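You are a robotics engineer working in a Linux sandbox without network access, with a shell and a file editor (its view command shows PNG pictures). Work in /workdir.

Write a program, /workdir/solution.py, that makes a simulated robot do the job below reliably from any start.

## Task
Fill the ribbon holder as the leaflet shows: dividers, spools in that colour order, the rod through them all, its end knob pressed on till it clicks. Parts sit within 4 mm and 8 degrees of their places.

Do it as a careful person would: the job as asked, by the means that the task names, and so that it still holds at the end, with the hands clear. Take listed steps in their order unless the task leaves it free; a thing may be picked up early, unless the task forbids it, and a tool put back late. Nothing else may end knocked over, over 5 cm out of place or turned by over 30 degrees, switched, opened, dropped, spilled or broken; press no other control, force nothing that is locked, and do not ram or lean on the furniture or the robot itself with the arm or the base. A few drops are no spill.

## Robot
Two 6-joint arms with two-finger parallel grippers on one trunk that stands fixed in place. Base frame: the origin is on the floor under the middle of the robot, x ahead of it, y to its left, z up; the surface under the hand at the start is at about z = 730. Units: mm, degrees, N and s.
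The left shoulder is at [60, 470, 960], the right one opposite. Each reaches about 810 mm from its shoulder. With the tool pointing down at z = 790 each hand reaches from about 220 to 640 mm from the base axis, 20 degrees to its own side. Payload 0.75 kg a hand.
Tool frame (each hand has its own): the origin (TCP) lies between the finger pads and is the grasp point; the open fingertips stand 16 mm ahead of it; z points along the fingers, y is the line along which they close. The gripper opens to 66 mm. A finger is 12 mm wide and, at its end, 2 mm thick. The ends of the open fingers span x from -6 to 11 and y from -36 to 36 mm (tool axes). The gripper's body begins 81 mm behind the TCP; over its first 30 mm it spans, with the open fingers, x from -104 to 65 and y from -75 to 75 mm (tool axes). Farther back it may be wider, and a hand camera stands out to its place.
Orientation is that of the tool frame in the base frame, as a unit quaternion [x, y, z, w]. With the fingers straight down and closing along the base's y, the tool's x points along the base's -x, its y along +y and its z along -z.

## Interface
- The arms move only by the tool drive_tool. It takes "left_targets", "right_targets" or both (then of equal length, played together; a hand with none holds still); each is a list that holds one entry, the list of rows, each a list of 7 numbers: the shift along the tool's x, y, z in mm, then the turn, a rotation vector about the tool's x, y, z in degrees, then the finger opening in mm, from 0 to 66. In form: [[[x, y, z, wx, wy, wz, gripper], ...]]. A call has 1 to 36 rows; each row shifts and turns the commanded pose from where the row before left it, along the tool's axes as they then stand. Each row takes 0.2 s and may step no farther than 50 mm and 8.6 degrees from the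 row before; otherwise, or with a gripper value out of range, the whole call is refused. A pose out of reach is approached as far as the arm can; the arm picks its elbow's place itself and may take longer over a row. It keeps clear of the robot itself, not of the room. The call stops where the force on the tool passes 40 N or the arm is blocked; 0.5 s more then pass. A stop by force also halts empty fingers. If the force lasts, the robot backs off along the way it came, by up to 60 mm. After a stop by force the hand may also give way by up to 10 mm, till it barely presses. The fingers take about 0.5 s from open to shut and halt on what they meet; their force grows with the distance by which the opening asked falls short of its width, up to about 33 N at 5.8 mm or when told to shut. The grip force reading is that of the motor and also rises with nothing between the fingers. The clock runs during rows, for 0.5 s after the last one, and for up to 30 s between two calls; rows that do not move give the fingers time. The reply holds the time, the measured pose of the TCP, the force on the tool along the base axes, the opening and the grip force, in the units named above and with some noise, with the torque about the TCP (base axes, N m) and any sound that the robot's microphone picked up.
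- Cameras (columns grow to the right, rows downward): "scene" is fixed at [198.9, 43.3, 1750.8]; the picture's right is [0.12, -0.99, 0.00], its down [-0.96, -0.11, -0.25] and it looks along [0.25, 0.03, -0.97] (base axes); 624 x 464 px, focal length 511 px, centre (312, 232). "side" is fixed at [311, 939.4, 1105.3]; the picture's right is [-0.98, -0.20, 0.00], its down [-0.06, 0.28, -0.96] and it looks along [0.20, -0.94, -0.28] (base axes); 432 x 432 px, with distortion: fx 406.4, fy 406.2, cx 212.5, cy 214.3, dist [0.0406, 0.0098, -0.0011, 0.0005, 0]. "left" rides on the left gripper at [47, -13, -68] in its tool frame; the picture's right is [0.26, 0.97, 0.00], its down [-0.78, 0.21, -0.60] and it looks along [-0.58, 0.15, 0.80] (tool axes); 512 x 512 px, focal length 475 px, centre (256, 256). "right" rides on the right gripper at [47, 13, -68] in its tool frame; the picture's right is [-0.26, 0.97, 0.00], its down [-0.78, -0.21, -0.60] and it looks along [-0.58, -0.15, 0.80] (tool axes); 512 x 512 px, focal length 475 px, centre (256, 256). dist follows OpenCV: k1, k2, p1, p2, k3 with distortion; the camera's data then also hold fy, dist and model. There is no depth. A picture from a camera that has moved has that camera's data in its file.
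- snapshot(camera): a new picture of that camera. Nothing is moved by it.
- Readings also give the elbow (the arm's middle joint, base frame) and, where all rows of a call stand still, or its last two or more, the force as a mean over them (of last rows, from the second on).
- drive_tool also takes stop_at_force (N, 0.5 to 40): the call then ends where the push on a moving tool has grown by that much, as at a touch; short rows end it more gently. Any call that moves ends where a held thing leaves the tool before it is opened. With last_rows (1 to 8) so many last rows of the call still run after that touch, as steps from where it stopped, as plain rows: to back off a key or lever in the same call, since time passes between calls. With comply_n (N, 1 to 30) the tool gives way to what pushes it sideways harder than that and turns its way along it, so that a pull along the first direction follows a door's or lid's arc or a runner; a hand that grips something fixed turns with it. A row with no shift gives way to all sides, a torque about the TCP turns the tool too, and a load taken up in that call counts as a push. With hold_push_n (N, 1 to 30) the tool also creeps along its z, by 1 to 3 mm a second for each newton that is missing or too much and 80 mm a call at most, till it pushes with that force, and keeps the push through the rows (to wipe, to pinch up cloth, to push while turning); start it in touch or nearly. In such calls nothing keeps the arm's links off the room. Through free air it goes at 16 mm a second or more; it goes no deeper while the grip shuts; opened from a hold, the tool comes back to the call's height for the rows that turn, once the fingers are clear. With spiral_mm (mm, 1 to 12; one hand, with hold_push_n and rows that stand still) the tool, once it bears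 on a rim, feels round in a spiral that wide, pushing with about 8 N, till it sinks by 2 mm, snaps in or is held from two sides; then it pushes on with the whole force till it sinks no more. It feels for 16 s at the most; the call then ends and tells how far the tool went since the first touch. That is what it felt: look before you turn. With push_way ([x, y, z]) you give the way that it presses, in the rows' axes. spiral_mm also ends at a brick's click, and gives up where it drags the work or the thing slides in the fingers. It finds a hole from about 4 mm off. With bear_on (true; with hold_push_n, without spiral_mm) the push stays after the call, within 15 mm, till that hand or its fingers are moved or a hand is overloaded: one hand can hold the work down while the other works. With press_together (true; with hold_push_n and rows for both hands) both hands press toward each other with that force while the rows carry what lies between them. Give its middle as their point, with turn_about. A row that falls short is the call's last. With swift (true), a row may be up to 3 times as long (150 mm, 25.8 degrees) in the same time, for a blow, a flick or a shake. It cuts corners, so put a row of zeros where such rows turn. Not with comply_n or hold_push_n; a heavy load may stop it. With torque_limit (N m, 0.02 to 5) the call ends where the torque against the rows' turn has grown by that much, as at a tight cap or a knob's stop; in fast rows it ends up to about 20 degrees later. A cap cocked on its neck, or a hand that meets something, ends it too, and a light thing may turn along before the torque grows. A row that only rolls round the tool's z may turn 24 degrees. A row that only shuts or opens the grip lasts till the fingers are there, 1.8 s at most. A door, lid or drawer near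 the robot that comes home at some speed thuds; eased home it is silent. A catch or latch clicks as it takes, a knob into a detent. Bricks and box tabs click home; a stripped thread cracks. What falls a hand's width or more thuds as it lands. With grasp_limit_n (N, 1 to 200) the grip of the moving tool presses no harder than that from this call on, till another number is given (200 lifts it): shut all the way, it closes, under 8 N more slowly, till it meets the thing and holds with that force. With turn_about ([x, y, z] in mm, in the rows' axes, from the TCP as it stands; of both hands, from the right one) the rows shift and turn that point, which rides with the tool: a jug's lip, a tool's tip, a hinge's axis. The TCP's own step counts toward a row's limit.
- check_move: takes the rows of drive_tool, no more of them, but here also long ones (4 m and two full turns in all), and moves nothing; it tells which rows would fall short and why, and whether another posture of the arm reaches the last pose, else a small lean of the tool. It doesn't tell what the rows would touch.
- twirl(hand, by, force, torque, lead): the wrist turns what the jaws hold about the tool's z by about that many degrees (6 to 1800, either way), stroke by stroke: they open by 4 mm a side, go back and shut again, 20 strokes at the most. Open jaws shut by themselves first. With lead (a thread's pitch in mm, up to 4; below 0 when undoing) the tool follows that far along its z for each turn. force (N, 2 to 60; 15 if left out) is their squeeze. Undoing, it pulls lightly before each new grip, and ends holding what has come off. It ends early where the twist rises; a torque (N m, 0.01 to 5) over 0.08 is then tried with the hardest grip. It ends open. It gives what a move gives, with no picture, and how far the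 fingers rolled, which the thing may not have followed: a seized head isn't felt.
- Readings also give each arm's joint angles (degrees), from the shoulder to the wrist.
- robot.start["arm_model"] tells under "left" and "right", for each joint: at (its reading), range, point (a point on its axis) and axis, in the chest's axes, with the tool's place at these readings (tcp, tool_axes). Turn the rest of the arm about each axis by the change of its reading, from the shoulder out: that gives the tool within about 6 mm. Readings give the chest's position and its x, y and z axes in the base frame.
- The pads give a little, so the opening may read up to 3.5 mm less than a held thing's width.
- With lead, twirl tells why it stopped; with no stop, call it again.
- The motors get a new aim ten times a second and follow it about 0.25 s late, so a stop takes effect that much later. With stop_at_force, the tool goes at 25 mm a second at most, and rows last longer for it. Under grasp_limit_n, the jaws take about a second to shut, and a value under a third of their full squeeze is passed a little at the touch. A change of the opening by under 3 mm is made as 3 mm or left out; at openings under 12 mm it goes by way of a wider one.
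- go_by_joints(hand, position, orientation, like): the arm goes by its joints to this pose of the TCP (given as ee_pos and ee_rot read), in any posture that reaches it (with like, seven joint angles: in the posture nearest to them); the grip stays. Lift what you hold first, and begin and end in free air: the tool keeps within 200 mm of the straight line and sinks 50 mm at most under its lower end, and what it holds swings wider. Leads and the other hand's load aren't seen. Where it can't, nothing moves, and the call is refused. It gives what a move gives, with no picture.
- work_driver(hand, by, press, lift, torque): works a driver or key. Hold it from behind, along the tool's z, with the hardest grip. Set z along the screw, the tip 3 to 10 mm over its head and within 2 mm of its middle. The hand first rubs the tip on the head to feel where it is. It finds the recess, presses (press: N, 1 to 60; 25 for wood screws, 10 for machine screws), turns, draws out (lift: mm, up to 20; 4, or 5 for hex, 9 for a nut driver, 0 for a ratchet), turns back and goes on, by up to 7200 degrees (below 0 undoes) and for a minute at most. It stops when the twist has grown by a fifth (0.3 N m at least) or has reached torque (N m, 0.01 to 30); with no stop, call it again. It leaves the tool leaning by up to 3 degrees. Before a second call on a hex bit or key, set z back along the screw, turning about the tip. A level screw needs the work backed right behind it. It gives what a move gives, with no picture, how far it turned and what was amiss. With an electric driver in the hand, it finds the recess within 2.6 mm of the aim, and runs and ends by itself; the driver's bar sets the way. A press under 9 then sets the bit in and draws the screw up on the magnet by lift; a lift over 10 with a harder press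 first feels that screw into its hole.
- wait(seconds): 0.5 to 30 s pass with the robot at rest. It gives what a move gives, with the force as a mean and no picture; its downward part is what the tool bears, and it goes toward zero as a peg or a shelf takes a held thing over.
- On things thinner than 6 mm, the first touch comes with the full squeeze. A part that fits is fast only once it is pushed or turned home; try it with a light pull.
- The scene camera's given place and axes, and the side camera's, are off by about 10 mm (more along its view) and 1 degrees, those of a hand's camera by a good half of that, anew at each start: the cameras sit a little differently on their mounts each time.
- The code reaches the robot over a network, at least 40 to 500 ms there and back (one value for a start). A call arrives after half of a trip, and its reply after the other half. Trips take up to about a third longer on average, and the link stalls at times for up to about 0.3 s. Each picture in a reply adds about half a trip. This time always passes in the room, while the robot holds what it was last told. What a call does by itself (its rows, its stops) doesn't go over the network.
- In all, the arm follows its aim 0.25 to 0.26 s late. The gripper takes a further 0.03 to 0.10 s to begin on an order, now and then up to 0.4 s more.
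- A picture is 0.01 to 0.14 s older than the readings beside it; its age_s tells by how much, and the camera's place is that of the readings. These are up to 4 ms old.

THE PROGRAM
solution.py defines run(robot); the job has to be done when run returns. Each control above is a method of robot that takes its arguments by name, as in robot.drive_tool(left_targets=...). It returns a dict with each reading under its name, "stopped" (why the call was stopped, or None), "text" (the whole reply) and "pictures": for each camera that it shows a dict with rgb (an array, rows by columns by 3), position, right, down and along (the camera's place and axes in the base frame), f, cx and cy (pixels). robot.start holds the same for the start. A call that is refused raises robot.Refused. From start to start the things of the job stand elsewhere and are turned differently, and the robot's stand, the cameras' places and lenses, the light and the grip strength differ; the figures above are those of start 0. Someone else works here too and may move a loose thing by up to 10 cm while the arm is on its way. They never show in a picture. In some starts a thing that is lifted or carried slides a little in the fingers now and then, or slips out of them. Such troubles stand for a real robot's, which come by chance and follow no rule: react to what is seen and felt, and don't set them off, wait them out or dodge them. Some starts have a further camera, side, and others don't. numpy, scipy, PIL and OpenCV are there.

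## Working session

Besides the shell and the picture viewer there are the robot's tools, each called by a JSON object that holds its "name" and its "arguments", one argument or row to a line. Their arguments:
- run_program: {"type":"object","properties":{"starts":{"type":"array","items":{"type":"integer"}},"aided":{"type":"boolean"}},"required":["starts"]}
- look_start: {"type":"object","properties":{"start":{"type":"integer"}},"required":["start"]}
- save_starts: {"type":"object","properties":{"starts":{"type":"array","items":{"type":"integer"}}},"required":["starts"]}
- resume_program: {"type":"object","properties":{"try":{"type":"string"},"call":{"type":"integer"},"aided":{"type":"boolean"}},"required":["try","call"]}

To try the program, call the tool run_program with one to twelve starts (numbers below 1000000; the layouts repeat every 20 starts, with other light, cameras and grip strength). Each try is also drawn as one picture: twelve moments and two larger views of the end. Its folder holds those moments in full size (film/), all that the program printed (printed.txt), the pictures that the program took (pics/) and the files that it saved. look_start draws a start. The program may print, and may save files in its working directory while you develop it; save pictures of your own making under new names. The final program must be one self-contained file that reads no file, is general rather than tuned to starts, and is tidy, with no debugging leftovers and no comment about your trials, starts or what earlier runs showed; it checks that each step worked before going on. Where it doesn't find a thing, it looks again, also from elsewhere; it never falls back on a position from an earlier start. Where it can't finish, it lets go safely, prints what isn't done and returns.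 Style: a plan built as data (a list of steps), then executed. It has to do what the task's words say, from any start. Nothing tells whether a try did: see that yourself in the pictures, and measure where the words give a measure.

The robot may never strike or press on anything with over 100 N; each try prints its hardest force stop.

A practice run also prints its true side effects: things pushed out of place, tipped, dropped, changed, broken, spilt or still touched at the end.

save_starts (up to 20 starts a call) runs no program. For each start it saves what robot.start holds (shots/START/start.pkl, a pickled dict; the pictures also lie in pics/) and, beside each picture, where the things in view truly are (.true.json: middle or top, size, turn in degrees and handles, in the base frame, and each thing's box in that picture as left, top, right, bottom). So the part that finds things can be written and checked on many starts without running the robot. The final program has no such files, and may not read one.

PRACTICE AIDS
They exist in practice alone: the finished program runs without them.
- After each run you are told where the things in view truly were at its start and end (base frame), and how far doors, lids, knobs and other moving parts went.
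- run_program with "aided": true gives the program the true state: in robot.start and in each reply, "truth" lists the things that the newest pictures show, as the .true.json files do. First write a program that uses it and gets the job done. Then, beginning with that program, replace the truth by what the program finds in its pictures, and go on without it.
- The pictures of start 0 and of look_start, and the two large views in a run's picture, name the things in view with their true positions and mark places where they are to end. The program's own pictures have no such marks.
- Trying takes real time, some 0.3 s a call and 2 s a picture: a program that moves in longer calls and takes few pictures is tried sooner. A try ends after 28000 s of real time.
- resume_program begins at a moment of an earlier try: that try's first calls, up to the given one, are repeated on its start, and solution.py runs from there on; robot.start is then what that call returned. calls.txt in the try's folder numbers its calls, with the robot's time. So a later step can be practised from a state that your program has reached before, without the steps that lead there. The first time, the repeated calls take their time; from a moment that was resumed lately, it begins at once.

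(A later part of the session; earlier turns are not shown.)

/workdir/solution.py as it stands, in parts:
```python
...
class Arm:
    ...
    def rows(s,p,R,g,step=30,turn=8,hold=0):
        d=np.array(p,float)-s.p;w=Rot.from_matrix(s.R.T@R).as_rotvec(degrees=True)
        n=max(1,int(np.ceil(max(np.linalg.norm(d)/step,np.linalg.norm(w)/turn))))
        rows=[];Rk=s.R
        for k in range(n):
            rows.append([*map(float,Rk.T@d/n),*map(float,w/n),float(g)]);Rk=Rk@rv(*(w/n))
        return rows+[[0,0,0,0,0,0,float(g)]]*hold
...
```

View /workdir/tmp/a.png

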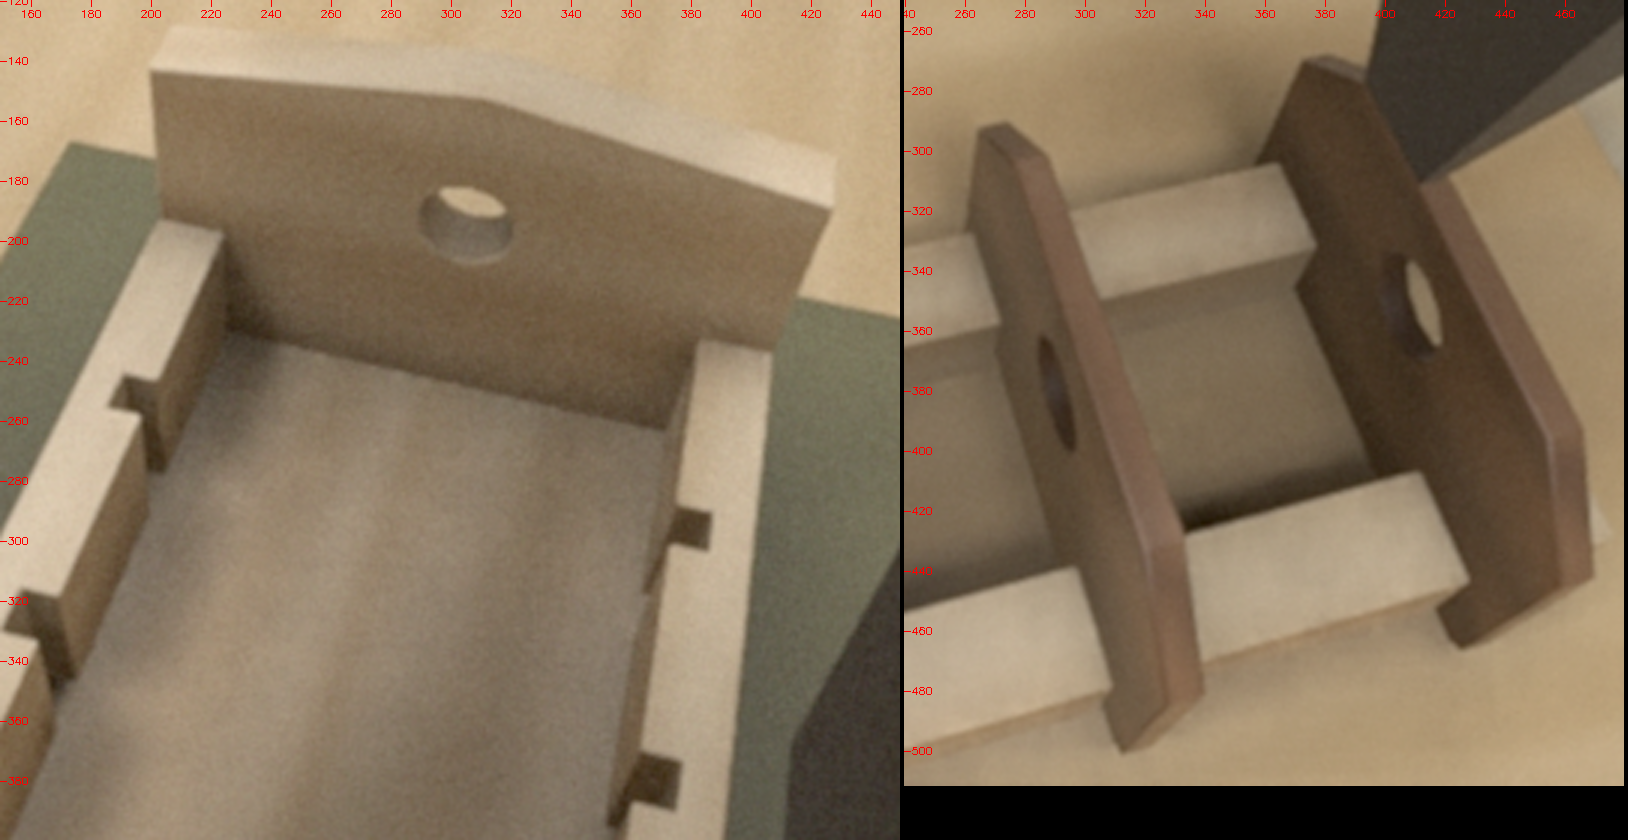

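```bash
cd /workdir; cat > dev/v0.py <<'E'
# development-only geometry fitter
import numpy as np, cv2, json, pickle
from scipy.spatial.transform import Rotation as Rot
from scipy.optimize import least_squares
from scipy import ndimage as ndi
def T_of(R,p):
    T=np.eye(4);T[:3,:3]=R;T[:3,3]=p;return T
def rv(*v): return Rot.from_rotvec(np.array(v,float),degrees=True).as_matrix()
def tr(*p): return T_of(np.eye(3),p)
def X(v): return T_of(rv(*v[3:6]),v[:3])
def unX(T): return np.r_[T[:3,3],Rot.from_matrix(T[:3,:3]).as_rotvec(degrees=True)]
inv=np.linalg.inv
def app(T,P): return P@T[:3,:3].T+T[:3,3]
def load(path):
    j=json.load(open(path+'.json'));im=cv2.imread(path+'.png')[:,:,::-1]
    R=Rot.from_matrix(np.array([j['right'],j['down'],j['along']]).T).as_matrix()
    return dict(rgb=im,T=T_of(R,j['position']),f=j['f'],c=np.array([j['cx'],j['cy']])-.5,name=path)
def proj(pic,T,P):
    Q=app(inv(T),P);return Q[...,:2]/np.maximum(Q[...,2:],1)*pic['f']+pic['c']
class Shape:
    def __init__(s): s.P=[];s.D=[];s.solids=[];s.cyl=[];s.free=[];s.tag=[]
    def line(s,a,b,n=None,free=True,tag=''):
        a=np.array(a,float);b=np.array(b,float);n=n or 8
        t=(np.arange(n)+.5)/n;s.P.append(a+t[:,None]*(b-a));s.D.append(np.tile((b-a)/np.linalg.norm(b-a),(n,1)));s.free.append(np.full(n,free));s.tag+= [tag]*n
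    def ring(s,c,r,axis=1,n=32):
        t=np.arange(n)*2*np.pi/n+.05;u,v=np.eye(3)[(axis+1)%3],np.eye(3)[(axis+2)%3]
        s.P.append(np.array(c)+r*(np.cos(t)[:,None]*u+np.sin(t)[:,None]*v));s.D.append(-np.sin(t)[:,None]*u+np.cos(t)[:,None]*v);s.free.append(np.full(n,True));s.tag+=['ring']*n
    def prism(s,poly,axis,lo,hi,n=(8,8),edges=True):
        poly=np.array(poly,float);A=np.insert(poly,axis,lo,1);B=np.insert(poly,axis,hi,1);c=(A.mean(0)+B.mean(0))/2
        e=np.eye(3)[axis];N=np.cross(np.roll(A,-1,0)-A,e);N/=np.linalg.norm(N,axis=1)[:,None]
        N=np.vstack([N,e,e]);Q=np.vstack([A,A[:1],B[:1]]);N*=np.sign(((Q-c)*N).sum(1))[:,None]
        s.solids.append((N,(N*Q).sum(1)))
        if edges:
            for i in range(len(A)):
                k=n[0][i] if isinstance(n[0],(list,tuple)) else n[0]
                s.line(A[i],A[(i+1)%len(A)],k,False);s.line(B[i],B[(i+1)%len(A)],k,False);s.line(A[i],B[i],n[1],False)
    def box(s,x,y,z,n=(4,8,4)):
        s.prism([(x[0],y[0]),(x[1],y[0]),(x[1],y[1]),(x[0],y[1])],2,z[0],z[1],([n[0],n[1]]*2,n[2]))
    def cylinder(s,c,r,lo,hi,axis=1,n=8,rings=(1,1),nr=32):
        t=np.arange(24)*np.pi/12;c=np.array(c,float)
        s.prism(np.delete(c,axis)+r*np.c_[np.cos(t),np.sin(t)],axis,lo,hi,edges=False)
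        a=c.copy();b=c.copy();a[axis]=lo;b[axis]=hi;s.cyl.append((a,b,r,n))
        if rings[0]:s.ring(a,r,axis,nr)
        if rings[1]:s.ring(b,r,axis,nr)
    def samples(s,eye):
        P=list(s.P);D=list(s.D)
        for a,b,r,n in s.cyl:
            d=(b-a)/np.linalg.norm(b-a);w=eye-a;w=w-d*(w@d);L=max(np.linalg.norm(w),r*1.01);w=w/np.linalg.norm(w);v=np.cross(d,w)
            t=(np.arange(n)+.5)/n
            for sg in(-1,1):
                P.append(a+t[:,None]*(b-a)+r*(w*r/L+sg*v*np.sqrt(1-r*r/L/L)));D.append(np.tile(d,(n,1)))
        return np.vstack(P),np.vstack(D)
    def real(s):
        P=np.vstack(s.P);D=np.vstack(s.D);u=np.cross(D,[.31,.57,.76]);u/=np.linalg.norm(u,axis=1)[:,None];v=np.cross(D,u)
        t=np.arange(36)*np.pi/18;Q=P[:,None]+.1*(np.cos(t)[:,None]*u[:,None]+np.sin(t)[:,None]*v[:,None])
        ins=np.zeros(Q.shape[:2],bool)
        for N,d in s.solids: ins|=(Q@N.T<=d+1e-6).all(-1)
        k=ins.sum(1);m=np.concatenate(s.free)|((np.abs(k-18)>1)&(k<35))
        return np.r_[m,np.ones(sum(2*c[3] for c in s.cyl),bool)]
def hidden(solids,eye,P,eps=.08):
    h=np.zeros(len(P),bool)
    for N,d in solids:
        a=N@eye-(d-eps);b=(P-eye)@N.T
        with np.errstate(all='ignore'): t=-a/b
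        t0=np.where(b<0,t,0).max(1);t1=np.where(b>0,t,1).min(1)
        h|=np.maximum(t0,0)<np.minimum(t1,1)
    return h
def prep(pic):
    im=cv2.GaussianBlur(pic['rgb'].astype(np.float32),(0,0),.8);pic['im']=im
    g=im.max(2);d=(cv2.GaussianBlur(g,(0,0),1.5)<52)&(np.ptp(cv2.GaussianBlur(im,(0,0),2),axis=2)<13)
    d=ndi.binary_opening(np.pad(d,5,'edge'),iterations=3)[5:-5,5:-5];lab,n=ndi.label(d);m=np.zeros_like(d)
    for k in set(lab[:,0])|set(lab[:,-1]):
        if k and (lab==k).sum()>3000: m|=lab==k
    pic['mask']=ndi.binary_dilation(m,iterations=6);return pic
def visible(pic,T,items):
    out=[]
    for sh,To in items:
        eye=app(inv(To),T[:3,3]);P,D=sh.samples(eye);m=sh.real().copy();W=app(To,P)
        for s2,T2 in items: m&=~hidden(s2.solids,app(inv(T2),T[:3,3]),app(inv(T2),W))
        uv=proj(pic,T,W);H,Wd=pic['rgb'].shape[:2];m&=(app(inv(T),W)[:,2]>15)&(uv>3).all(1)&(uv<[Wd-4,H-4]).all(1)
        k=np.clip(uv.round().astype(int),0,[Wd-1,H-1]);m&=~pic['mask'][k[:,1],k[:,0]];out.append(m)
    return np.concatenate(out)
def points(T,items):
    W=[];D=[]
    for sh,To in items:
        P,d=sh.samples(app(inv(To),T[:3,3]));W.append(app(To,P));D.append(d@To[:3,:3].T)
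    return np.vstack(W),np.vstack(D)
def measure(pic,T,W,D,rng):
    uv=proj(pic,T,W);t=proj(pic,T,W+.1*D)-uv;t/=np.linalg.norm(t,axis=1)[:,None]+1e-9;n=np.c_[-t[:,1],t[:,0]]
    s=np.arange(-rng-2,rng+2.01,.5);pr=0
    for k in(-2,-1,0,1,2):
        g=(uv[:,None]+s[:,None]*n[:,None]+k*t[:,None]).astype(np.float32);pr=pr+cv2.remap(pic['im'],g[...,0],g[...,1],cv2.INTER_LINEAR,borderMode=cv2.BORDER_REPLICATE)/5
    G=np.linalg.norm(pr[:,4:]-pr[:,:-4],axis=2);s=s[2:-2]
    pk=(G[:,1:-1]>=G[:,:-2])&(G[:,1:-1]>G[:,2:]);sc=np.where(pk,np.minimum(G[:,1:-1],40)*np.exp(-.5*(s[1:-1]/(rng*.7))**2),0)
    k=sc.argmax(1)+1;i=np.arange(len(G));a,b,c=G[i,k-1],G[i,k],G[i,k+1]
    off=s[k]+.5*np.clip(.5*(a-c)/np.minimum(a-2*b+c,-1e-6),-1,1);w=np.clip((b-5)/15,0,1)*pk.any(1)
    return uv+off[:,None]*n,n,w,off
def fitcam(pic,T,items,ranges=(14,10,6,4,3,2),T0=None,sig=(20,20,20,6,6,6)):
    T0=T if T0 is None else T0
    for rng in ranges:
        m=visible(pic,T,items);W,D=points(T,items);W=W[m];D=D[m]
        if len(W)<10:return T,0
        q,n,w,off=measure(pic,T,W,D,rng)
        for it in range(3):
            Q=app(inv(T),W);uv=Q[:,:2]/Q[:,2:]*pic['f']+pic['c'];r=((q-uv)*n).sum(1)
            g=np.c_[n,-(n*Q[:,:2]).sum(1)/Q[:,2]]*pic['f']/Q[:,2:];J=-np.c_[g,np.cross(Q,g)*np.pi/180]
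            ww=w/(1+(r/(rng*.25))**2)/(rng*.3)**2;Pr=np.diag(1/np.array(sig,float)**2)
            T=T@X(np.linalg.solve(J.T@(J*ww[:,None])+Pr,J.T@(ww*r)-Pr@unX(inv(T0)@T)))
    return T,(w*np.exp(-.5*(r/.8)**2)).sum()
def draw(pic,T,items,sc=2,up=True):
    im=cv2.resize((255*(pic['rgb'][:,:,::-1]/255)**.75).astype(np.uint8),None,fx=sc,fy=sc,interpolation=cv2.INTER_CUBIC)
    m=visible(pic,T,items);W,D=points(T,items)
    if m.any():
        q,n,w,off=measure(pic,T,W[m],D[m],3)
        for p,a,o in zip(proj(pic,T,W[m]),w,off):
            cv2.circle(im,tuple(((p+.5)*sc*16-8).astype(int)),16,(255,0,0) if a<.2 else (0,255,0) if abs(o)<.7 else (0,0,255),-1,cv2.LINE_AA,4)
    return im[::-1,::-1] if up else im
def pnp(pic,pairs):
    P=np.array([p[0] for p in pairs],float);q=511-np.array([p[1] for p in pairs],float)
    r=least_squares(lambda v:np.r_[(proj(pic,pic['T']@X(v),P)-q).ravel(),v/[10,10,10,3,3,3]],np.zeros(6));return pic['T']@X(r.x),np.abs(r.fun[:-6]).max()
def tri(pic,T,uv,axis,val):
    d=T[:3,:3]@np.r_[(511-np.array(uv)-pic['c'])/pic['f'],1];return (T[:3,3]+d*(val-T[axis,3])/d[axis]).round(1)
def bundle(pics,Ts,build,par,free,ranges=(5,3,2,2)):
    for rng in ranges:
        items=build(par);obs=[]
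        for p,T in zip(pics,Ts):
            m=visible(p,T,items);W,D=points(T,items);q,n,w,off=measure(p,T,W[m],D[m],rng);obs.append((m,q,n,w))
        def res(items,i,T):
            m,q,n,w=obs[i];return ((proj(pics[i],T,points(T,items)[0][m])-q)*n).sum(1)
        for it in range(2):
            items=build(par);alt=[build({**par,k:par[k]+.01}) for k in free];K=len(free)
            H=np.eye(K+6*len(pics))*1e-2;H[:K,:K]=np.eye(K);g=np.zeros(len(H));rs=[]
            for i,T in enumerate(Ts):
                r=res(items,i,T);J=np.array([res(a,i,T)-r for a in alt]+[res(items,i,T@X(e*.01))-r for e in np.eye(6)]).T/.01
                w=obs[i][3]/(1+(r/(rng*.25))**2);ix=np.r_[:K,K+6*i:K+6*i+6];H[np.ix_(ix,ix)]+=J.T@(J*w[:,None]);g[ix]-=J.T@(w*r);rs.append(np.median(np.abs(r[obs[i][3]>.5])))
            d=np.linalg.solve(H,g);par={**par,**{k:par[k]+d[j] for j,k in enumerate(free)}};Ts=[T@X(d[K+6*i:K+6*i+6]) for i,T in enumerate(Ts)]
    print('med res',np.round(rs,2));sd=np.sqrt(np.diag(inv(H)))[:K]*.5
    print({k:(round(float(par[k]),2),round(float(s),2)) for k,s in zip(free,sd)});return par,Ts
E
cat > tmp/a.py <<'E'
import sys;sys.path.insert(0,'dev')
from v0 import *
P='runs/003_start0/pics/'
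p=prep(load(P+'011_left'))
H=np.array([490,122,740.])
def h(*v):return H+v
# left (+y) end wall seen from inside
T,e=pnp(p,[(h(-36,70,46),(200,143)),(h(36,70,46),(427,189)),(h(0,70,53),(310,152)),(h(-36,70,22),(204,193)),(h(36,70,22),(407,237)),(h(-36,76,46),(208,130))])
print(e,unX(inv(p['T'])@T).round(1))
for uv in[(200,143),(427,189),(310,152),(204,193),(407,237),(224,197),(383,233),(225,230),(371,262),(305,195),(289,193),(321,197)]:print(uv,tri(p,T,uv,1,192)-H)
for uv in[(190,245),(203,247),(186,255),(197,258),(376,288),(387,291),(386,303),(363,370),(377,374),(375,389)]:print(uv,tri(p,T,uv,2,762)-H)
E
python3 tmp/a.py
```

```text
2.8393864934612907 [-3.5 14.2 -1.   3.9 -0.2 -1.6]
(200, 143) [-35.9  70.   46.2]
(427, 189) [35.9 70.  46.5]
(310, 152) [-0.3 70.  51.8]
(204, 193) [-36.9  70.   21.7]
(407, 237) [36.3 70.  22.3]
(224, 197) [-29.2  70.   22. ]
(383, 233) [28.3 70.  21.6]
(225, 230) [-29.9  70.    1.8]
(371, 262) [27.9 70.   3.1]
(305, 195) [-0.1 70.  32.3]
(289, 193) [-5.6 70.  31.6]
(321, 197) [ 5.3 70.  33. ]
(190, 245) [-33.6  46.6  22. ]
(203, 247) [-29.1  47.1  22. ]
(186, 255) [-33.4  42.5  22. ]
(197, 258) [-29.5  42.4  22. ]
(376, 288) [29.  47.3 22. ]
(387, 291) [32.5 47.2 22. ]
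(386, 303) [32.8 42.8 22. ]
(363, 370) [29.3 19.3 22. ]
(377, 374) [33.3 19.3 22. ]
(375, 389) [33.3 14.8 22. ]
```

```bash
cd /workdir; cat > dev/geo.py <<'E'
from v0 import *
par=dict(hl=76,hw=36,ew=6,hs=46.3,ha=52.3,sh=22,iw=29,gd=33,gw=2.3,g1=15,g2=45,fl=4,hz=32,r1=5.4,r2=3.7,
 mx0=-60,mx1=60,my0=-100,my1=100,
 dw=31,dt=2,dh=41,cw=21,ch=31,dz=28,dr=6,dx=40,dy=-190,dp=40,ro=25,ri=14,rh=12,gap=2.6,re=14,
 sr=26.5,sw=9,sx=-110,sy=-95,sp=52,sz=25.6,sb=7,ao=26,ai=17,ah=5,ae=25,
 rx=-130,ry=202,rz=17,rr=4,hr=11,hd=14,tl=20,trr=2.3,kx=-144,ky=11,kr=11,kh=18,
 s1=-50,s2=60,st=4,sa=15,sg=4.5,sv=18,bx0=-215,bx1=135,by=360)
def holder(p):
    s=Shape();g=type('o',(),p)
    for sg in(-1,1):
        lo,hi=sorted([sg*g.hl,sg*(g.hl-g.ew)])
        s.prism([(-g.hw,0),(g.hw,0),(g.hw,g.hs),(0,g.ha),(-g.hw,g.hs)],1,lo,hi,([14,14,10,10,14],2))
        for y in(lo,hi):s.ring((0,y,g.hz),g.r1 if sg>0 else g.r2,1,16)
        s.box(sorted([sg*g.gd,sg*g.hw]),(-g.hl+g.ew,g.hl-g.ew),(0,g.sh),(1,40,4))
        ys=[-g.hl+g.ew]+[y+k*g.gw for y in(-g.g2,-g.g1,g.g1,g.g2) for k in(-1,1)]+[g.hl-g.ew]
        for a,b in zip(ys[::2],ys[1::2]): s.box(sorted([sg*g.iw,sg*g.gd]),(a,b),(g.fl,g.sh),(2,7,5))
        for y in(-g.g2,-g.g1,g.g1,g.g2): s.line((sg*g.gd,y-g.gw,g.sh),(sg*g.gd,y+g.gw,g.sh),2)
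    s.box((-g.gd,g.gd),(-g.hl+g.ew,g.hl-g.ew),(0,g.fl),(14,4,1))
    return s
def mat(p):
    s=Shape();g=type('o',(),p);c=[(g.mx0,g.my0,0),(g.mx1,g.my0,0),(g.mx1,g.my1,0),(g.mx0,g.my1,0)]
    for i in range(4):s.line(c[i],c[i-1],30)
    return s
def board(p):
    s=Shape();g=type('o',(),p);c=[(g.bx0,-g.by,-1),(g.bx1,-g.by,-1),(g.bx1,g.by,-1),(g.bx0,g.by,-1)]
    for i in range(4):s.line(c[i],c[i-1],50)
    return s
def divider(p):
    s=Shape();g=type('o',(),p)
    s.prism([(-g.dw,0),(g.dw,0),(g.dw,g.ch),(g.cw,g.dh),(-g.cw,g.dh),(-g.dw,g.ch)],1,-g.dt,g.dt,([14,10,5,14,5,10],2))
    for y in(-g.dt,g.dt):s.ring((0,y,g.dz),g.dr,1,20)
    return s
def rack(p):
    s=Shape();g=type('o',(),p);ys=[g.re]+[-i*g.dp+k*g.gap for i in range(4) for k in(1,-1)]+[-3*g.dp-g.re]
    for sg in(-1,1):
        for b,a in zip(ys[::2],ys[1::2]):s.box(sorted([sg*g.ri,sg*g.ro]),(a,b),(0,g.rh),(3,8,3))
    return s
def spool(p):
    s=Shape();g=type('o',(),p);s.cylinder((0,0,0),g.sr,-g.sw,g.sw,1,2,nr=64);s.cyl=[]
    for y in(-g.sw,g.sw):s.ring((0,y,0),g.sb,1,16)
    return s
def rails(p):
    s=Shape();g=type('o',(),p)
    for sg in(-1,1):s.box(sorted([sg*g.ai,sg*g.ao]),(-4*g.sp-g.ae,g.ae),(0,g.ah),(3,60,2))
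    return s
def rod(p):
    s=Shape();g=type('o',(),p)
    s.cylinder((0,0,0),g.hr,91-g.hd,91,1,4);s.cylinder((0,0,0),g.rr,-91+g.tl+2,91-g.hd,1,40,(0,0));s.cylinder((0,0,0),g.trr,-89,-91+g.tl-2,1,8,(0,0));return s
def stand(p):
    s=Shape();g=type('o',(),p)
    for y in(g.s1,g.s2):
        for sg in(-1,1):s.box(sorted([sg*g.sg,sg*g.sa]),(y-g.st,y+g.st),(0,g.sv),(4,3,4))
    return s
def knob(p):
    s=Shape();g=type('o',(),p);s.cylinder((0,0,0),g.kr,0,g.kh,2,6);return s
def scene(p,H=(490,122,740),what='hmbdrsaotk'):
    g=type('o',(),p);T=tr(*H);it=[]
    if 'h' in what:it.append((holder(p),T))
    if 'm' in what:it.append((mat(p),T))
    if 'b' in what:it.append((board(p),T))
    if 'd' in what:d=divider(p);it+=[(d,T@tr(g.dx,g.dy-i*g.dp,-1)) for i in range(4)]
    if 'r' in what:it.append((rack(p),T@tr(g.dx,g.dy,-1)))
    if 's' in what:d=spool(p);it+=[(d,T@tr(g.sx,g.sy-i*g.sp,g.sz)) for i in range(5)]
    if 'a' in what:it.append((rails(p),T@tr(g.sx,g.sy,-1)))
    if 'o' in what:it.append((rod(p),T@tr(g.rx,g.ry,g.rz)))
    if 't' in what:it.append((stand(p),T@tr(g.rx,g.ry,-1)))
    if 'k' in what:it.append((knob(p),T@tr(g.kx,g.ky,-1)))
    return it
def search(pic,T,items,n=40,sig=(3,3,4,1.5,1.5,1.5),seed=0,ranges=(24,16,10,6)):
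    rs=np.random.RandomState(seed);best=[]
    for k in range(n):
        Tk,s=fitcam(pic,T@X(rs.randn(6)*sig*(k>0)),items,ranges,T);best.append((s,Tk))
    best.sort(key=lambda x:-x[0]);res=[fitcam(pic,Tk,items,(8,6,4,3,2),T) for s,Tk in best[:4]]
    return max(res,key=lambda x:x[1])
E
cat > tmp/a.py <<'E'
import sys;sys.path.insert(0,'dev')
from geo import *
P='runs/003_start0/pics/'
pics=[prep(load(P+n)) for n in['006_left','009_left','011_left','014_left','016_left','025_left','018_left']]
it=scene(par,what='h');Ts=[]
for p in pics:
    T,s=search(p,p['T']@X([-3.5,12,-1,3.9,-.2,-1.6]),it,20);Ts.append(T);print(s,unX(inv(p['T'])@T).round(1))
q,Ts=bundle(pics,Ts,lambda q:scene(q,what='h'),par,'hw ew hs ha sh iw gd gw g1 g2 fl hz r1 r2'.split())
for p,T in zip(pics,Ts):print(unX(inv(p['T'])@T).round(1))
ims=[draw(p,T,scene(q,what='hmbk'),1) for p,T in zip(pics,Ts)]
cv2.imwrite('tmp/a.png',np.vstack([np.hstack(ims[:3]),np.hstack(ims[3:6])]))
pickle.dump((q,Ts),open('tmp/h.pkl','wb'))
E
time python3 tmp/a.py
```

```text
180.35802835219957 [-4.1  2.6 -1.9 -2.1  0.6 -0.3]
206.95481953045595 [-7.6 -0.5  2.8 -2.9  2.2 -1.3]
163.49234613993693 [-0.2  2.1 -1.1 -0.2 -1.6 -2.1]
157.0064193655973 [-8.6  8.1  3.1  1.2  3.7  1.5]
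198.3389571553289 [-5.5  4.   5.1  1.7  2.   1.9]
153.51676679865466 [-4.6 -5.5 -9.4 -1.6  0.8  0.3]
174.17015700372843 [-6.1  5.1 -5.1  1.9  1.3  1.1]
med res [0.16 0.14 0.15 0.16 0.24 0.22 0.21]
{'hw': (36.07, 0.02), 'ew': (7.93, 0.03), 'hs': (40.83, 0.06), 'ha': (45.85, 0.06), 'sh': (18.82, 0.04), 'iw': (27.99, 0.01), 'gd': (31.81, 0.02), 'gw': (2.51, 0.01), 'g1': (14.0, 0.01), 'g2': (42.02, 0.02), 'fl': (1.22, 0.05), 'hz': (28.29, 0.06), 'r1': (5.21, 0.03), 'r2': (3.59, 0.04)}
[-6.  -2.2  7.5 -2.4  1.2 -0. ]
[-8.5 -0.5 10.9 -2.5  2.4 -1.1]
[ 0.3 -2.5  5.4 -0.7 -1.8 -2.2]
[-5.6  3.8  9.3  0.8  2.8  1.2]
[-3.6  1.9  7.7  2.1  1.4  1.2]
[-3.8 -2.5  6.9 -2.   0.   0.4]
[-3.   3.9 10.   1.4  1.7  1.6]
real	0m22.546s
user	0m22.365s
sys	0m0.173s
```

View /workdir/tmp/a.png

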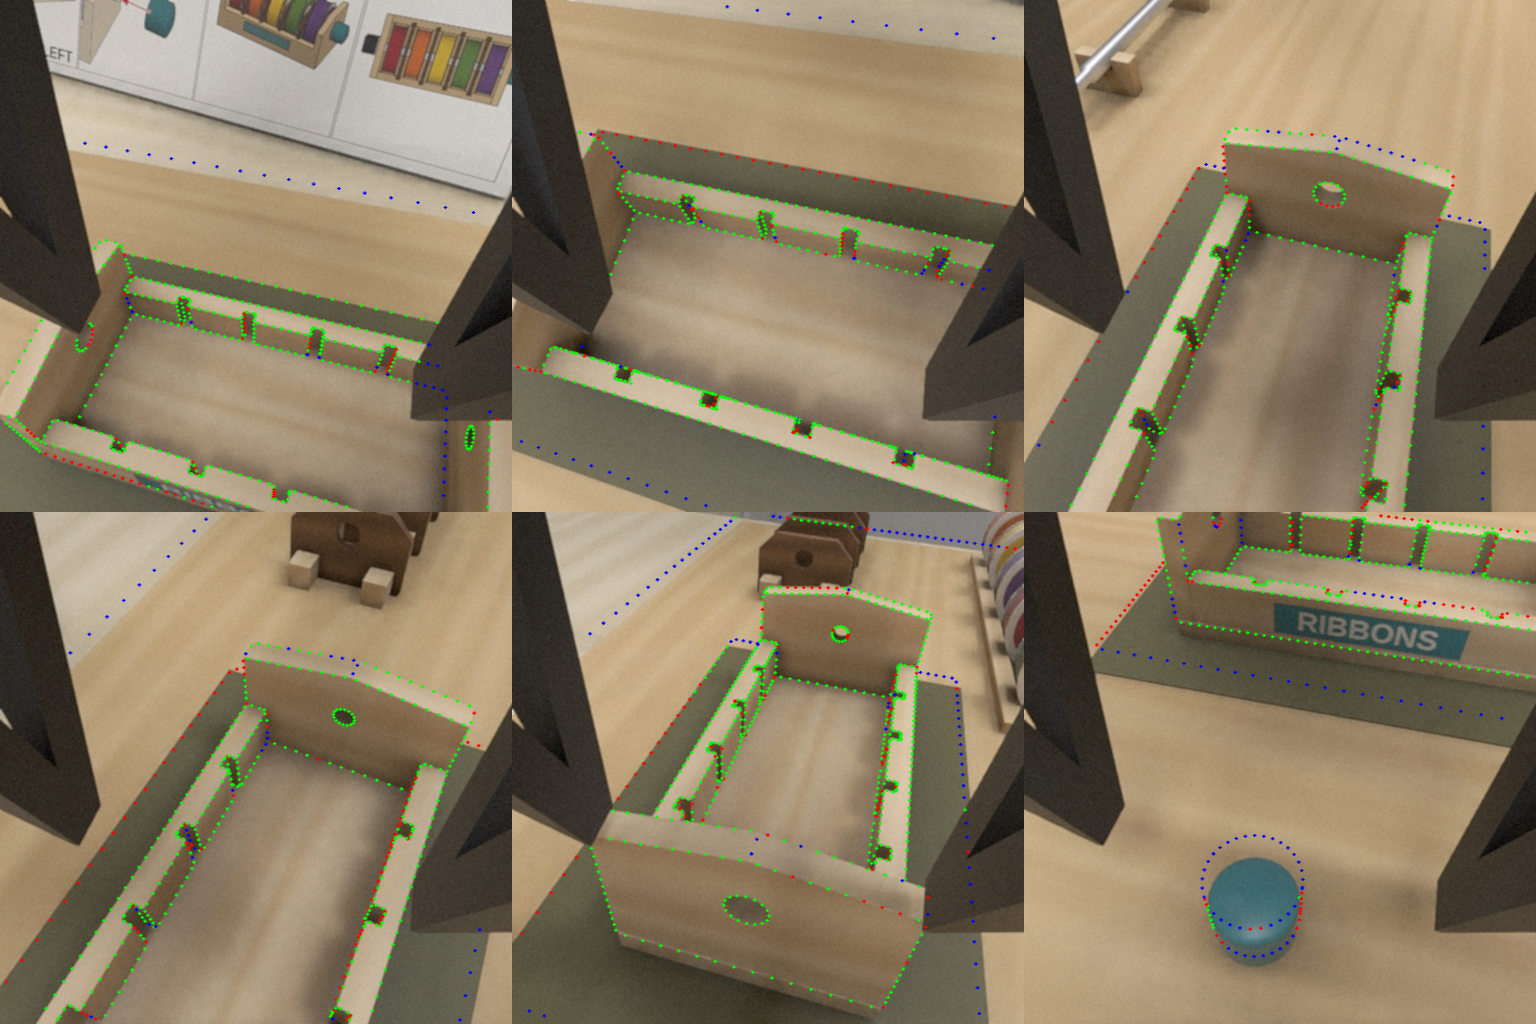

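```bash
cd /workdir; cat > tmp/a.py <<'E'
import sys;sys.path.insert(0,'dev')
from geo import *
P='runs/003_start0/pics/'
pics=[prep(load(P+n)) for n in['006_left','009_left','011_left','014_left','016_left','025_left','018_left']]
q,Ts=pickle.load(open('tmp/h.pkl','rb'))
for k in 'hs ha sh fl hz'.split():q[k]+=5.5
Ts=[tr(0,0,5.5)@T for T in Ts]
q,Ts=bundle(pics,Ts,lambda q:scene(q,what='h'),q,'hw ew hs ha sh iw gd gw g1 g2 fl hz r1 r2'.split(),(3,2,2))
H=np.array([490,122,740.])
for i,uv in[(5,(70,161)),(2,(173,168)),(2,(466,229)),(3,(229,158)),(4,(216,134)),(4,(448,176)),(6,(177,222)),(6,(273,8))]:print('mat',tri(pics[i],Ts[i],uv,2,740)-H)
for i,uv in[(0,(100,156)),(0,(490,222)),(3,(150,60)),(6,(497,200))]:print('board',tri(pics[i],Ts[i],uv,2,739)-H)
for uv in[(252,91),(446,120),(436,147),(250,119)]:print('label',tri(pics[5],Ts[5],uv,0,454)-H)
for uv in[(253,296),(278,299),(250,309),(307,306),(330,310),(327,322),(303,318)]:print('stand',tri(pics[6],Ts[6],uv,2,757)-H)
for uv in[(307,234),(297,270)]:print('tip',tri(pics[6],Ts[6],uv,2,757)-H)
pickle.dump((q,Ts),open('tmp/h2.pkl','wb'))
E
time python3 tmp/a.py
```

```text
med res [0.16 0.14 0.15 0.16 0.25 0.19 0.21]
{'hw': (36.05, 0.02), 'ew': (7.94, 0.03), 'hs': (46.91, 0.07), 'ha': (51.92, 0.07), 'sh': (24.9, 0.05), 'iw': (27.98, 0.01), 'gd': (31.8, 0.02), 'gw': (2.51, 0.01), 'g1': (14.0, 0.01), 'g2': (42.01, 0.02), 'fl': (7.31, 0.06), 'hz': (34.38, 0.07), 'r1': (5.21, 0.03), 'r2': (3.59, 0.04)}
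mat [-67.1  98.    0. ]
mat [-63.8 102.7   0. ]
mat [ 64.3 103.7   0. ]
mat [  64.  -103.4    0. ]
mat [  63.2 -102.     0. ]
mat [ -64.2 -102.1    0. ]
mat [-65.8 105.4   0. ]
mat [ -65.6 -100.4    0. ]
board [132.2 141.   -1. ]
board [136.1 -89.9  -1. ]
board [ 142.2 -156.1   -1. ]
board [-215.4   55.3   -1. ]
label [-36.   34.1  21. ]
label [-36.  -35.   20.7]
label [-36.  -35.    9.1]
label [-36.   35.    8.7]
stand [-115.1  146.5   17. ]
stand [-124.9  145.6   17. ]
stand [-115.4  152.4   17. ]
stand [-136.4  146.    17. ]
stand [-145.2  145.7   17. ]
stand [-144.9  151.    17. ]
stand [-135.9  151.4   17. ]
tip [-129.8  111.6   17. ]
tip [-129.4  130.6   17. ]
real	0m2.013s
user	0m2.031s
sys	0m0.103s
```

```bash
cd /workdir; cat > dev/base1.py <<'E'
import numpy as np, time, pickle
from scipy.spatial.transform import Rotation as Rot
DOWN=np.array([[-1.,0,0],[0,1,0],[0,0,-1]])
def rv(*v): return Rot.from_rotvec(np.array(v,float),degrees=True).as_matrix()
def T_of(R,p):
    T=np.eye(4);T[:3,:3]=R;T[:3,3]=p;return T
inv=np.linalg.inv
def diff(A,B): return np.r_[A[:3,3]-B[:3,3],Rot.from_matrix(A[:3,:3]@B[:3,:3].T).as_rotvec(degrees=True)]
LOG=[]
class Kin:
    def __init__(s,start,side):
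        m=start['arm_model'][side];k=[0,1,3,4,5,6];s.at=np.array(m['at'])[k];c=np.array([0,0,960.])
        s.pt=np.array(m['point'])[k]+c;s.ax=np.array(m['axis'])[k];s.ax/=np.linalg.norm(s.ax,axis=1)[:,None]
        s.T0=T_of(Rot.from_matrix(np.array(m['tool_axes']).T).as_matrix(),m['tcp']+c)
    def fk(s,q):
        T=np.eye(4);A=[];P=[]
        for a,p,d in zip(s.ax,s.pt,q-s.at):
            A.append(T[:3,:3]@a);P.append(T[:3,:3]@p+T[:3,3]);R=rv(*(a*d));T=T@T_of(R,p-R@p)
        T=T@s.T0;A=np.array(A);P=np.array(P)
        return T,np.vstack([np.cross(A,T[:3,3]-P).T*np.pi/180,A.T])
    def ik(s,T,q):
        for i in range(60):
            F,J=s.fk(q);e=diff(T,F)
            if np.abs(e).max()<1e-4:break
            d=np.linalg.solve(J.T@J+1e-4*np.eye(6),J.T@e);q=q+d*min(1,15/np.abs(d).max())
        return q,np.abs(e).max()
class Arm:
    def __init__(s,robot,side):
        s.robot=robot;s.side=side;s.r=robot.start;s.kin=Kin(robot.start,side)
        s.T=s.read();s.g=66
    def read(s): return T_of(Rot.from_quat(s.r[s.side+'_ee_rot']).as_matrix(),s.r[s.side+'_ee_pos'])
    def q(s): return np.array(s.r[s.side+'_joint angles'])[[0,1,3,4,5,6]]
    def play(s,Ts,g=None,quiet=False,**kw):
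        s.g=s.g if g is None else g;rows=[]
        for T in Ts:
            D=inv(s.T)@T;rows.append([*map(float,D[:3,3]),*map(float,Rot.from_matrix(D[:3,:3]).as_rotvec(degrees=True)),float(s.g)]);s.T=T
        for i in range(0,len(rows),36):
            s.r=s.robot.drive_tool(**{s.side+'_targets':[rows[i:i+36]]},**kw)
        LOG.append(dict(side=s.side,cmd=s.T,r={k:v for k,v in s.r.items() if k!='pictures'}))
        extra=[l for l in s.r['text'].split('\n') if not l.startswith(('left','right','chest','clock'))]
        if not quiet or extra: print(s.side,'t',s.r['clock'],'cmd',np.round(s.T[:3,3],1),'err',np.round(diff(s.read(),s.T),1),'F',s.r[s.side+'_ft_force'],'g',s.r[s.side+'_opening'],extra)
        if s.r['stopped']: s.T=s.read()
        return s.r
    def go(s,p,R=None,g=None,step=30,turn=8,hold=0,**kw):
        R=s.T[:3,:3] if R is None else R;T=T_of(R,p);e=diff(T,s.T)
        q,bad=s.kin.ik(T,s.q())
        if bad>.01 or q[2]<25: print('unreachable',p,q.round());return None
        n=max(1,int(np.ceil(max(np.linalg.norm(e[:3])/step,np.linalg.norm(e[3:])/turn))))
        return s.play([T_of(rv(*(e[3:]*k/n))@s.T[:3,:3],s.T[:3,3]+e[:3]*k/n) for k in range(1,n+1)]+[T]*hold,g,**kw)
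    def snap(s):
        r=s.robot.snapshot(camera=s.side);LOG.append(dict(side=s.side,snap=r['pictures'][s.side],r={k:v for k,v in s.r.items() if k!='pictures'},truth=r.get('truth'),keys=list(r)));return r
def save(robot): pickle.dump((LOG,{k:v for k,v in robot.start.items() if k!='pictures'}),open('log.pkl','wb'))
def ori(yaw=0,lean=0,side=0): return rv(0,0,yaw)@rv(side,0,0)@rv(0,-lean,0)@DOWN
E
cat > dev/e2.py <<'E'
def run(robot):
    L=Arm(robot,'left');R=Arm(robot,'right')
    try:
        L.go([450,122,860],ori(0,10))
        q0,_=L.kin.ik(L.T,L.q())
        for k,a in enumerate(list(np.arange(0,2.01,.2))+list(np.arange(1.8,-2.01,-.2))+list(np.arange(-1.8,2.01,.2))):
            L.play([L.kin.fk(q0+a*np.array([1,1,-1,1,1,1]))[0]],quiet=True)
            if k in(10,14,18,22,30,34,38,42,50):L.snap()
        for i in range(4):L.play([L.T]*5)
        L.go([400,330,850],ori(0,0))
        for g in(66,50,35,20,8,0):L.go([400,330,850],g=g,hold=2);L.snap()
        L.go([400,330,900],g=66)
        for p,O in[([350,340,850],ori(0,0)),([360,400,830],ori(-90,0)),([360,330,830],ori(90,0)),([330,250,830],ori(0,10)),([346,133,830],ori(0,0)),([380,200,960],ori(-45,0)),([380,60,850],ori(-60,10)),([430,100,1000],ori(0,0)),([400,300,1000],ori(0,0))]:
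            if L.go(p,O):L.snap()
        R.go([380,-100,1000],ori(0,0));R.snap()
        R.go([450,-130,860],ori(0,0))
        for g in(50,35,20,8,0,66):R.go([450,-130,860],g=g,hold=2);R.snap()
        for p,O in[([500,-100,850],ori(0,10)),([500,-150,850],ori(45,10)),([520,-220,850],ori(90,10)),([520,-100,850],ori(90,20)),([430,-200,900],ori(70,0)),([380,-220,860],ori(90,10)),([350,-120,860],ori(30,0)),([350,-20,860],ori(0,10)),([330,-77,900],ori(0,0)),([400,-200,1000],ori(0,0))]:
            if R.go(p,O):R.snap()
    finally: save(robot)
E
cat dev/base1.py dev/e2.py > solution.py
```

```text
(no output)
```

{"name": "run_program", "arguments": {
  "starts": [7],
  "aided": true
}}

```text
start 7: the program ran to its end; ended at 125 s after 132 calls; force stops 0; side effects: none; picture: runs/004_start7/film.png
truly, at the start (base frame, mm): ribbon spool middle [380.0, -25.0, 765.0], turned 0.0 degrees; ribbon spool middle [380.0, -181.0, 765.0], turned 0.0 degrees; ribbon spool middle [380.0, -129.0, 765.0], turned 0.0 degrees; ribbon spool middle [380.0, 27.0, 765.0], turned 0.0 degrees; ribbon spool middle [380.0, -77.0, 765.0], turned 0.0 degrees; divider middle [530.0, -68.0, 759.0], turned -90.0 degrees; divider middle [530.0, -108.0, 759.0], turned -90.0 degrees; divider middle [530.0, -148.0, 759.0], turned -90.0 degrees; divider middle [530.0, -188.0, 759.0], turned -90.0 degrees; spool rod middle [360.0, 324.0, 757.0], turned -179.0 degrees; end knob middle [374.0, 146.0, 748.0], turned 86.0 degrees; ribbon holder middle [490.0, 122.0, 767.0], turned -90.0 degrees; ribbon work board middle [450.0, 122.0, 744.0], turned -90.0 degrees
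truly, at the end (base frame, mm): ribbon spool middle [380.0, -25.0, 765.0], turned 0.0 degrees; ribbon spool middle [380.0, -181.0, 765.0], turned 0.0 degrees; ribbon spool middle [380.0, -129.0, 765.0], turned 0.0 degrees; ribbon spool middle [380.0, 27.0, 765.0], turned 0.0 degrees; ribbon spool middle [380.0, -77.0, 765.0], turned 0.0 degrees; divider middle [530.0, -68.0, 759.0], turned -90.0 degrees; divider middle [530.0, -108.0, 759.0], turned -90.0 degrees; divider middle [530.0, -148.0, 759.0], turned -90.0 degrees; divider middle [530.0, -188.0, 759.0], turned -90.0 degrees; spool rod middle [360.0, 324.0, 757.0], turned -179.0 degrees; end knob middle [374.0, 146.0, 748.0], turned 86.0 degrees; ribbon holder middle [490.0, 122.0, 767.0], turned -90.0 degrees; ribbon work board middle [450.0, 122.0, 744.0], turned -90.0 degrees; leaf pane middle [446.0, 608.0, 739.0], turned 0.0 degrees; leaf pane middle [552.0, 596.0, 739.0], turned 144.0 degrees; ribbon holder leaflet middle [780.0, 143.0, 863.0], turned -93.0 degrees
] F [-3.7, 2.2, 0.0] g 65.8 []
left t 81.1 cmd [330. 250. 830.] err [ 0.4 -0.1 -2.4 -0.   0.5  0.6] F [2.4, -2.4, -1.4] g 65.8 []
left t 82.8 cmd [346. 133. 830.] err [ 0.9  1.2  0.7 -0.3 -0.2  0.2] F [-4.6, 4.5, 0.5] g 65.8 []
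left t 84.9 cmd [380. 200. 960.] err [-1.   1.1 -9.2  0.3  1.1  0.6] F [0.9, -1.2, -4.0] g 65.8 []
left t 87.0 cmd [380.  60. 850.] err [-0.5  2.5  1.9  0.2  0.1  0.3] F [-4.0, 6.1, 1.2] g 65.8 []
left t 89.5 cmd [ 430.  100. 1000.] err [-0.7 -0.1  1.3 -0.5  0.  -0.2] F [-7.8, 8.9, -2.8] g 65.8 []
left t 91.8 cmd [ 400.  300. 1000.] err [ 1.5 -0.1 -4.8 -0.3  0.9  0.2] F [6.7, -3.8, 1.1] g 65.8 []
right t 93.4 cmd [ 380. -100. 1000.] err [-1.8 -1.8  0.5 -0.2  0.3 -0.1] F [-5.7, -7.1, -3.1] g 66.0 []
right t 95.5 cmd [ 450. -130.  860.] err [ 1.1  1.   5.2  0.3 -0.1 -0.2] F [0.0, -0.2, 2.7] g 66.0 []
right t 97.0 cmd [ 450. -130.  860.] err [ 0.9  0.9  4.5  0.2 -0.1 -0.1] F [-0.8, -0.7, 1.5] g 49.9 []
right t 98.7 cmd [ 450. -130.  860.] err [ 0.8  0.8  4.2  0.2 -0.  -0.1] F [-0.8, -1.2, 1.4] g 34.9 []
right t 100.4 cmd [ 450. -130.  860.] err [ 0.6  0.8  3.9  0.2 -0.  -0.1] F [-0.4, -0.6, 1.3] g 19.9 []
right t 102.0 cmd [ 450. -130.  860.] err [ 0.5  0.7  3.6  0.2 -0.  -0.2] F [0.1, -0.8, 0.4] g 7.9 []
right t 103.7 cmd [ 450. -130.  860.] err [ 0.3  0.6  3.4  0.1  0.1 -0.2] F [-4.0, -3.8, 0.4] g 0.0 []
right t 106.5 cmd [ 450. -130.  860.] err [ 0.2  0.6  3.3  0.2  0.2 -0.2] F [2.3, 1.3, -0.4] g 66.0 []
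right t 107.7 cmd [ 500. -100.  850.] err [-1.2 -2.8  0.1 -0.1  0.9  0.1] F [-7.6, -7.9, 0.2] g 66.0 []
right t 109.9 cmd [ 500. -150.  850.] err [ -0.8  -0.1 -11.   -0.8   1.3   0.1] F [9.3, 7.5, -1.1] g 66.0 []
right t 112.0 cmd [ 520. -220.  850.] err [ -2.8  -0.2 -10.2  -0.2   1.1  -0.2] F [2.8, 0.8, -3.5] g 66.0 []
right t 113.7 cmd [ 520. -100.  850.] err [-1.6  0.1  0.8 -0.5  0.2  0.3] F [-10.2, -5.9, 0.3] g 66.0 []
right t 115.6 cmd [ 430. -200.  900.] err [ 1.4  1.2 -6.2  0.1  0.5  0.2] F [7.4, 5.8, -1.7] g 66.0 []
right t 117.1 cmd [ 380. -220.  860.] err [-0.7  0.6 -4.  -0.6  0.6  0.2] F [6.3, 4.5, -1.9] g 66.0 []
right t 119.7 cmd [ 350. -120.  860.] err [-0.7 -1.2  1.1 -0.1 -0.   0.2] F [-4.7, -6.2, 0.4] g 66.0 []
right t 121.3 cmd [350. -20. 860.] err [-0.8 -1.2  1.6 -0.1  0.1  0.1] F [-4.9, -8.1, -1.3] g 66.0 []
right t 122.8 cmd [330. -77. 900.] err [ 1.8  1.5 -8.1 -0.6 -0.  -0.1] F [4.8, 8.1, -2.2] g 66.0 []
right t 124.9 cmd [ 400. -200. 1000.] err [ -0.2  -0.3 -10.   -0.7   1.   -0.2] F [0.2, 0.7, -4.2] g 66.0 []
```

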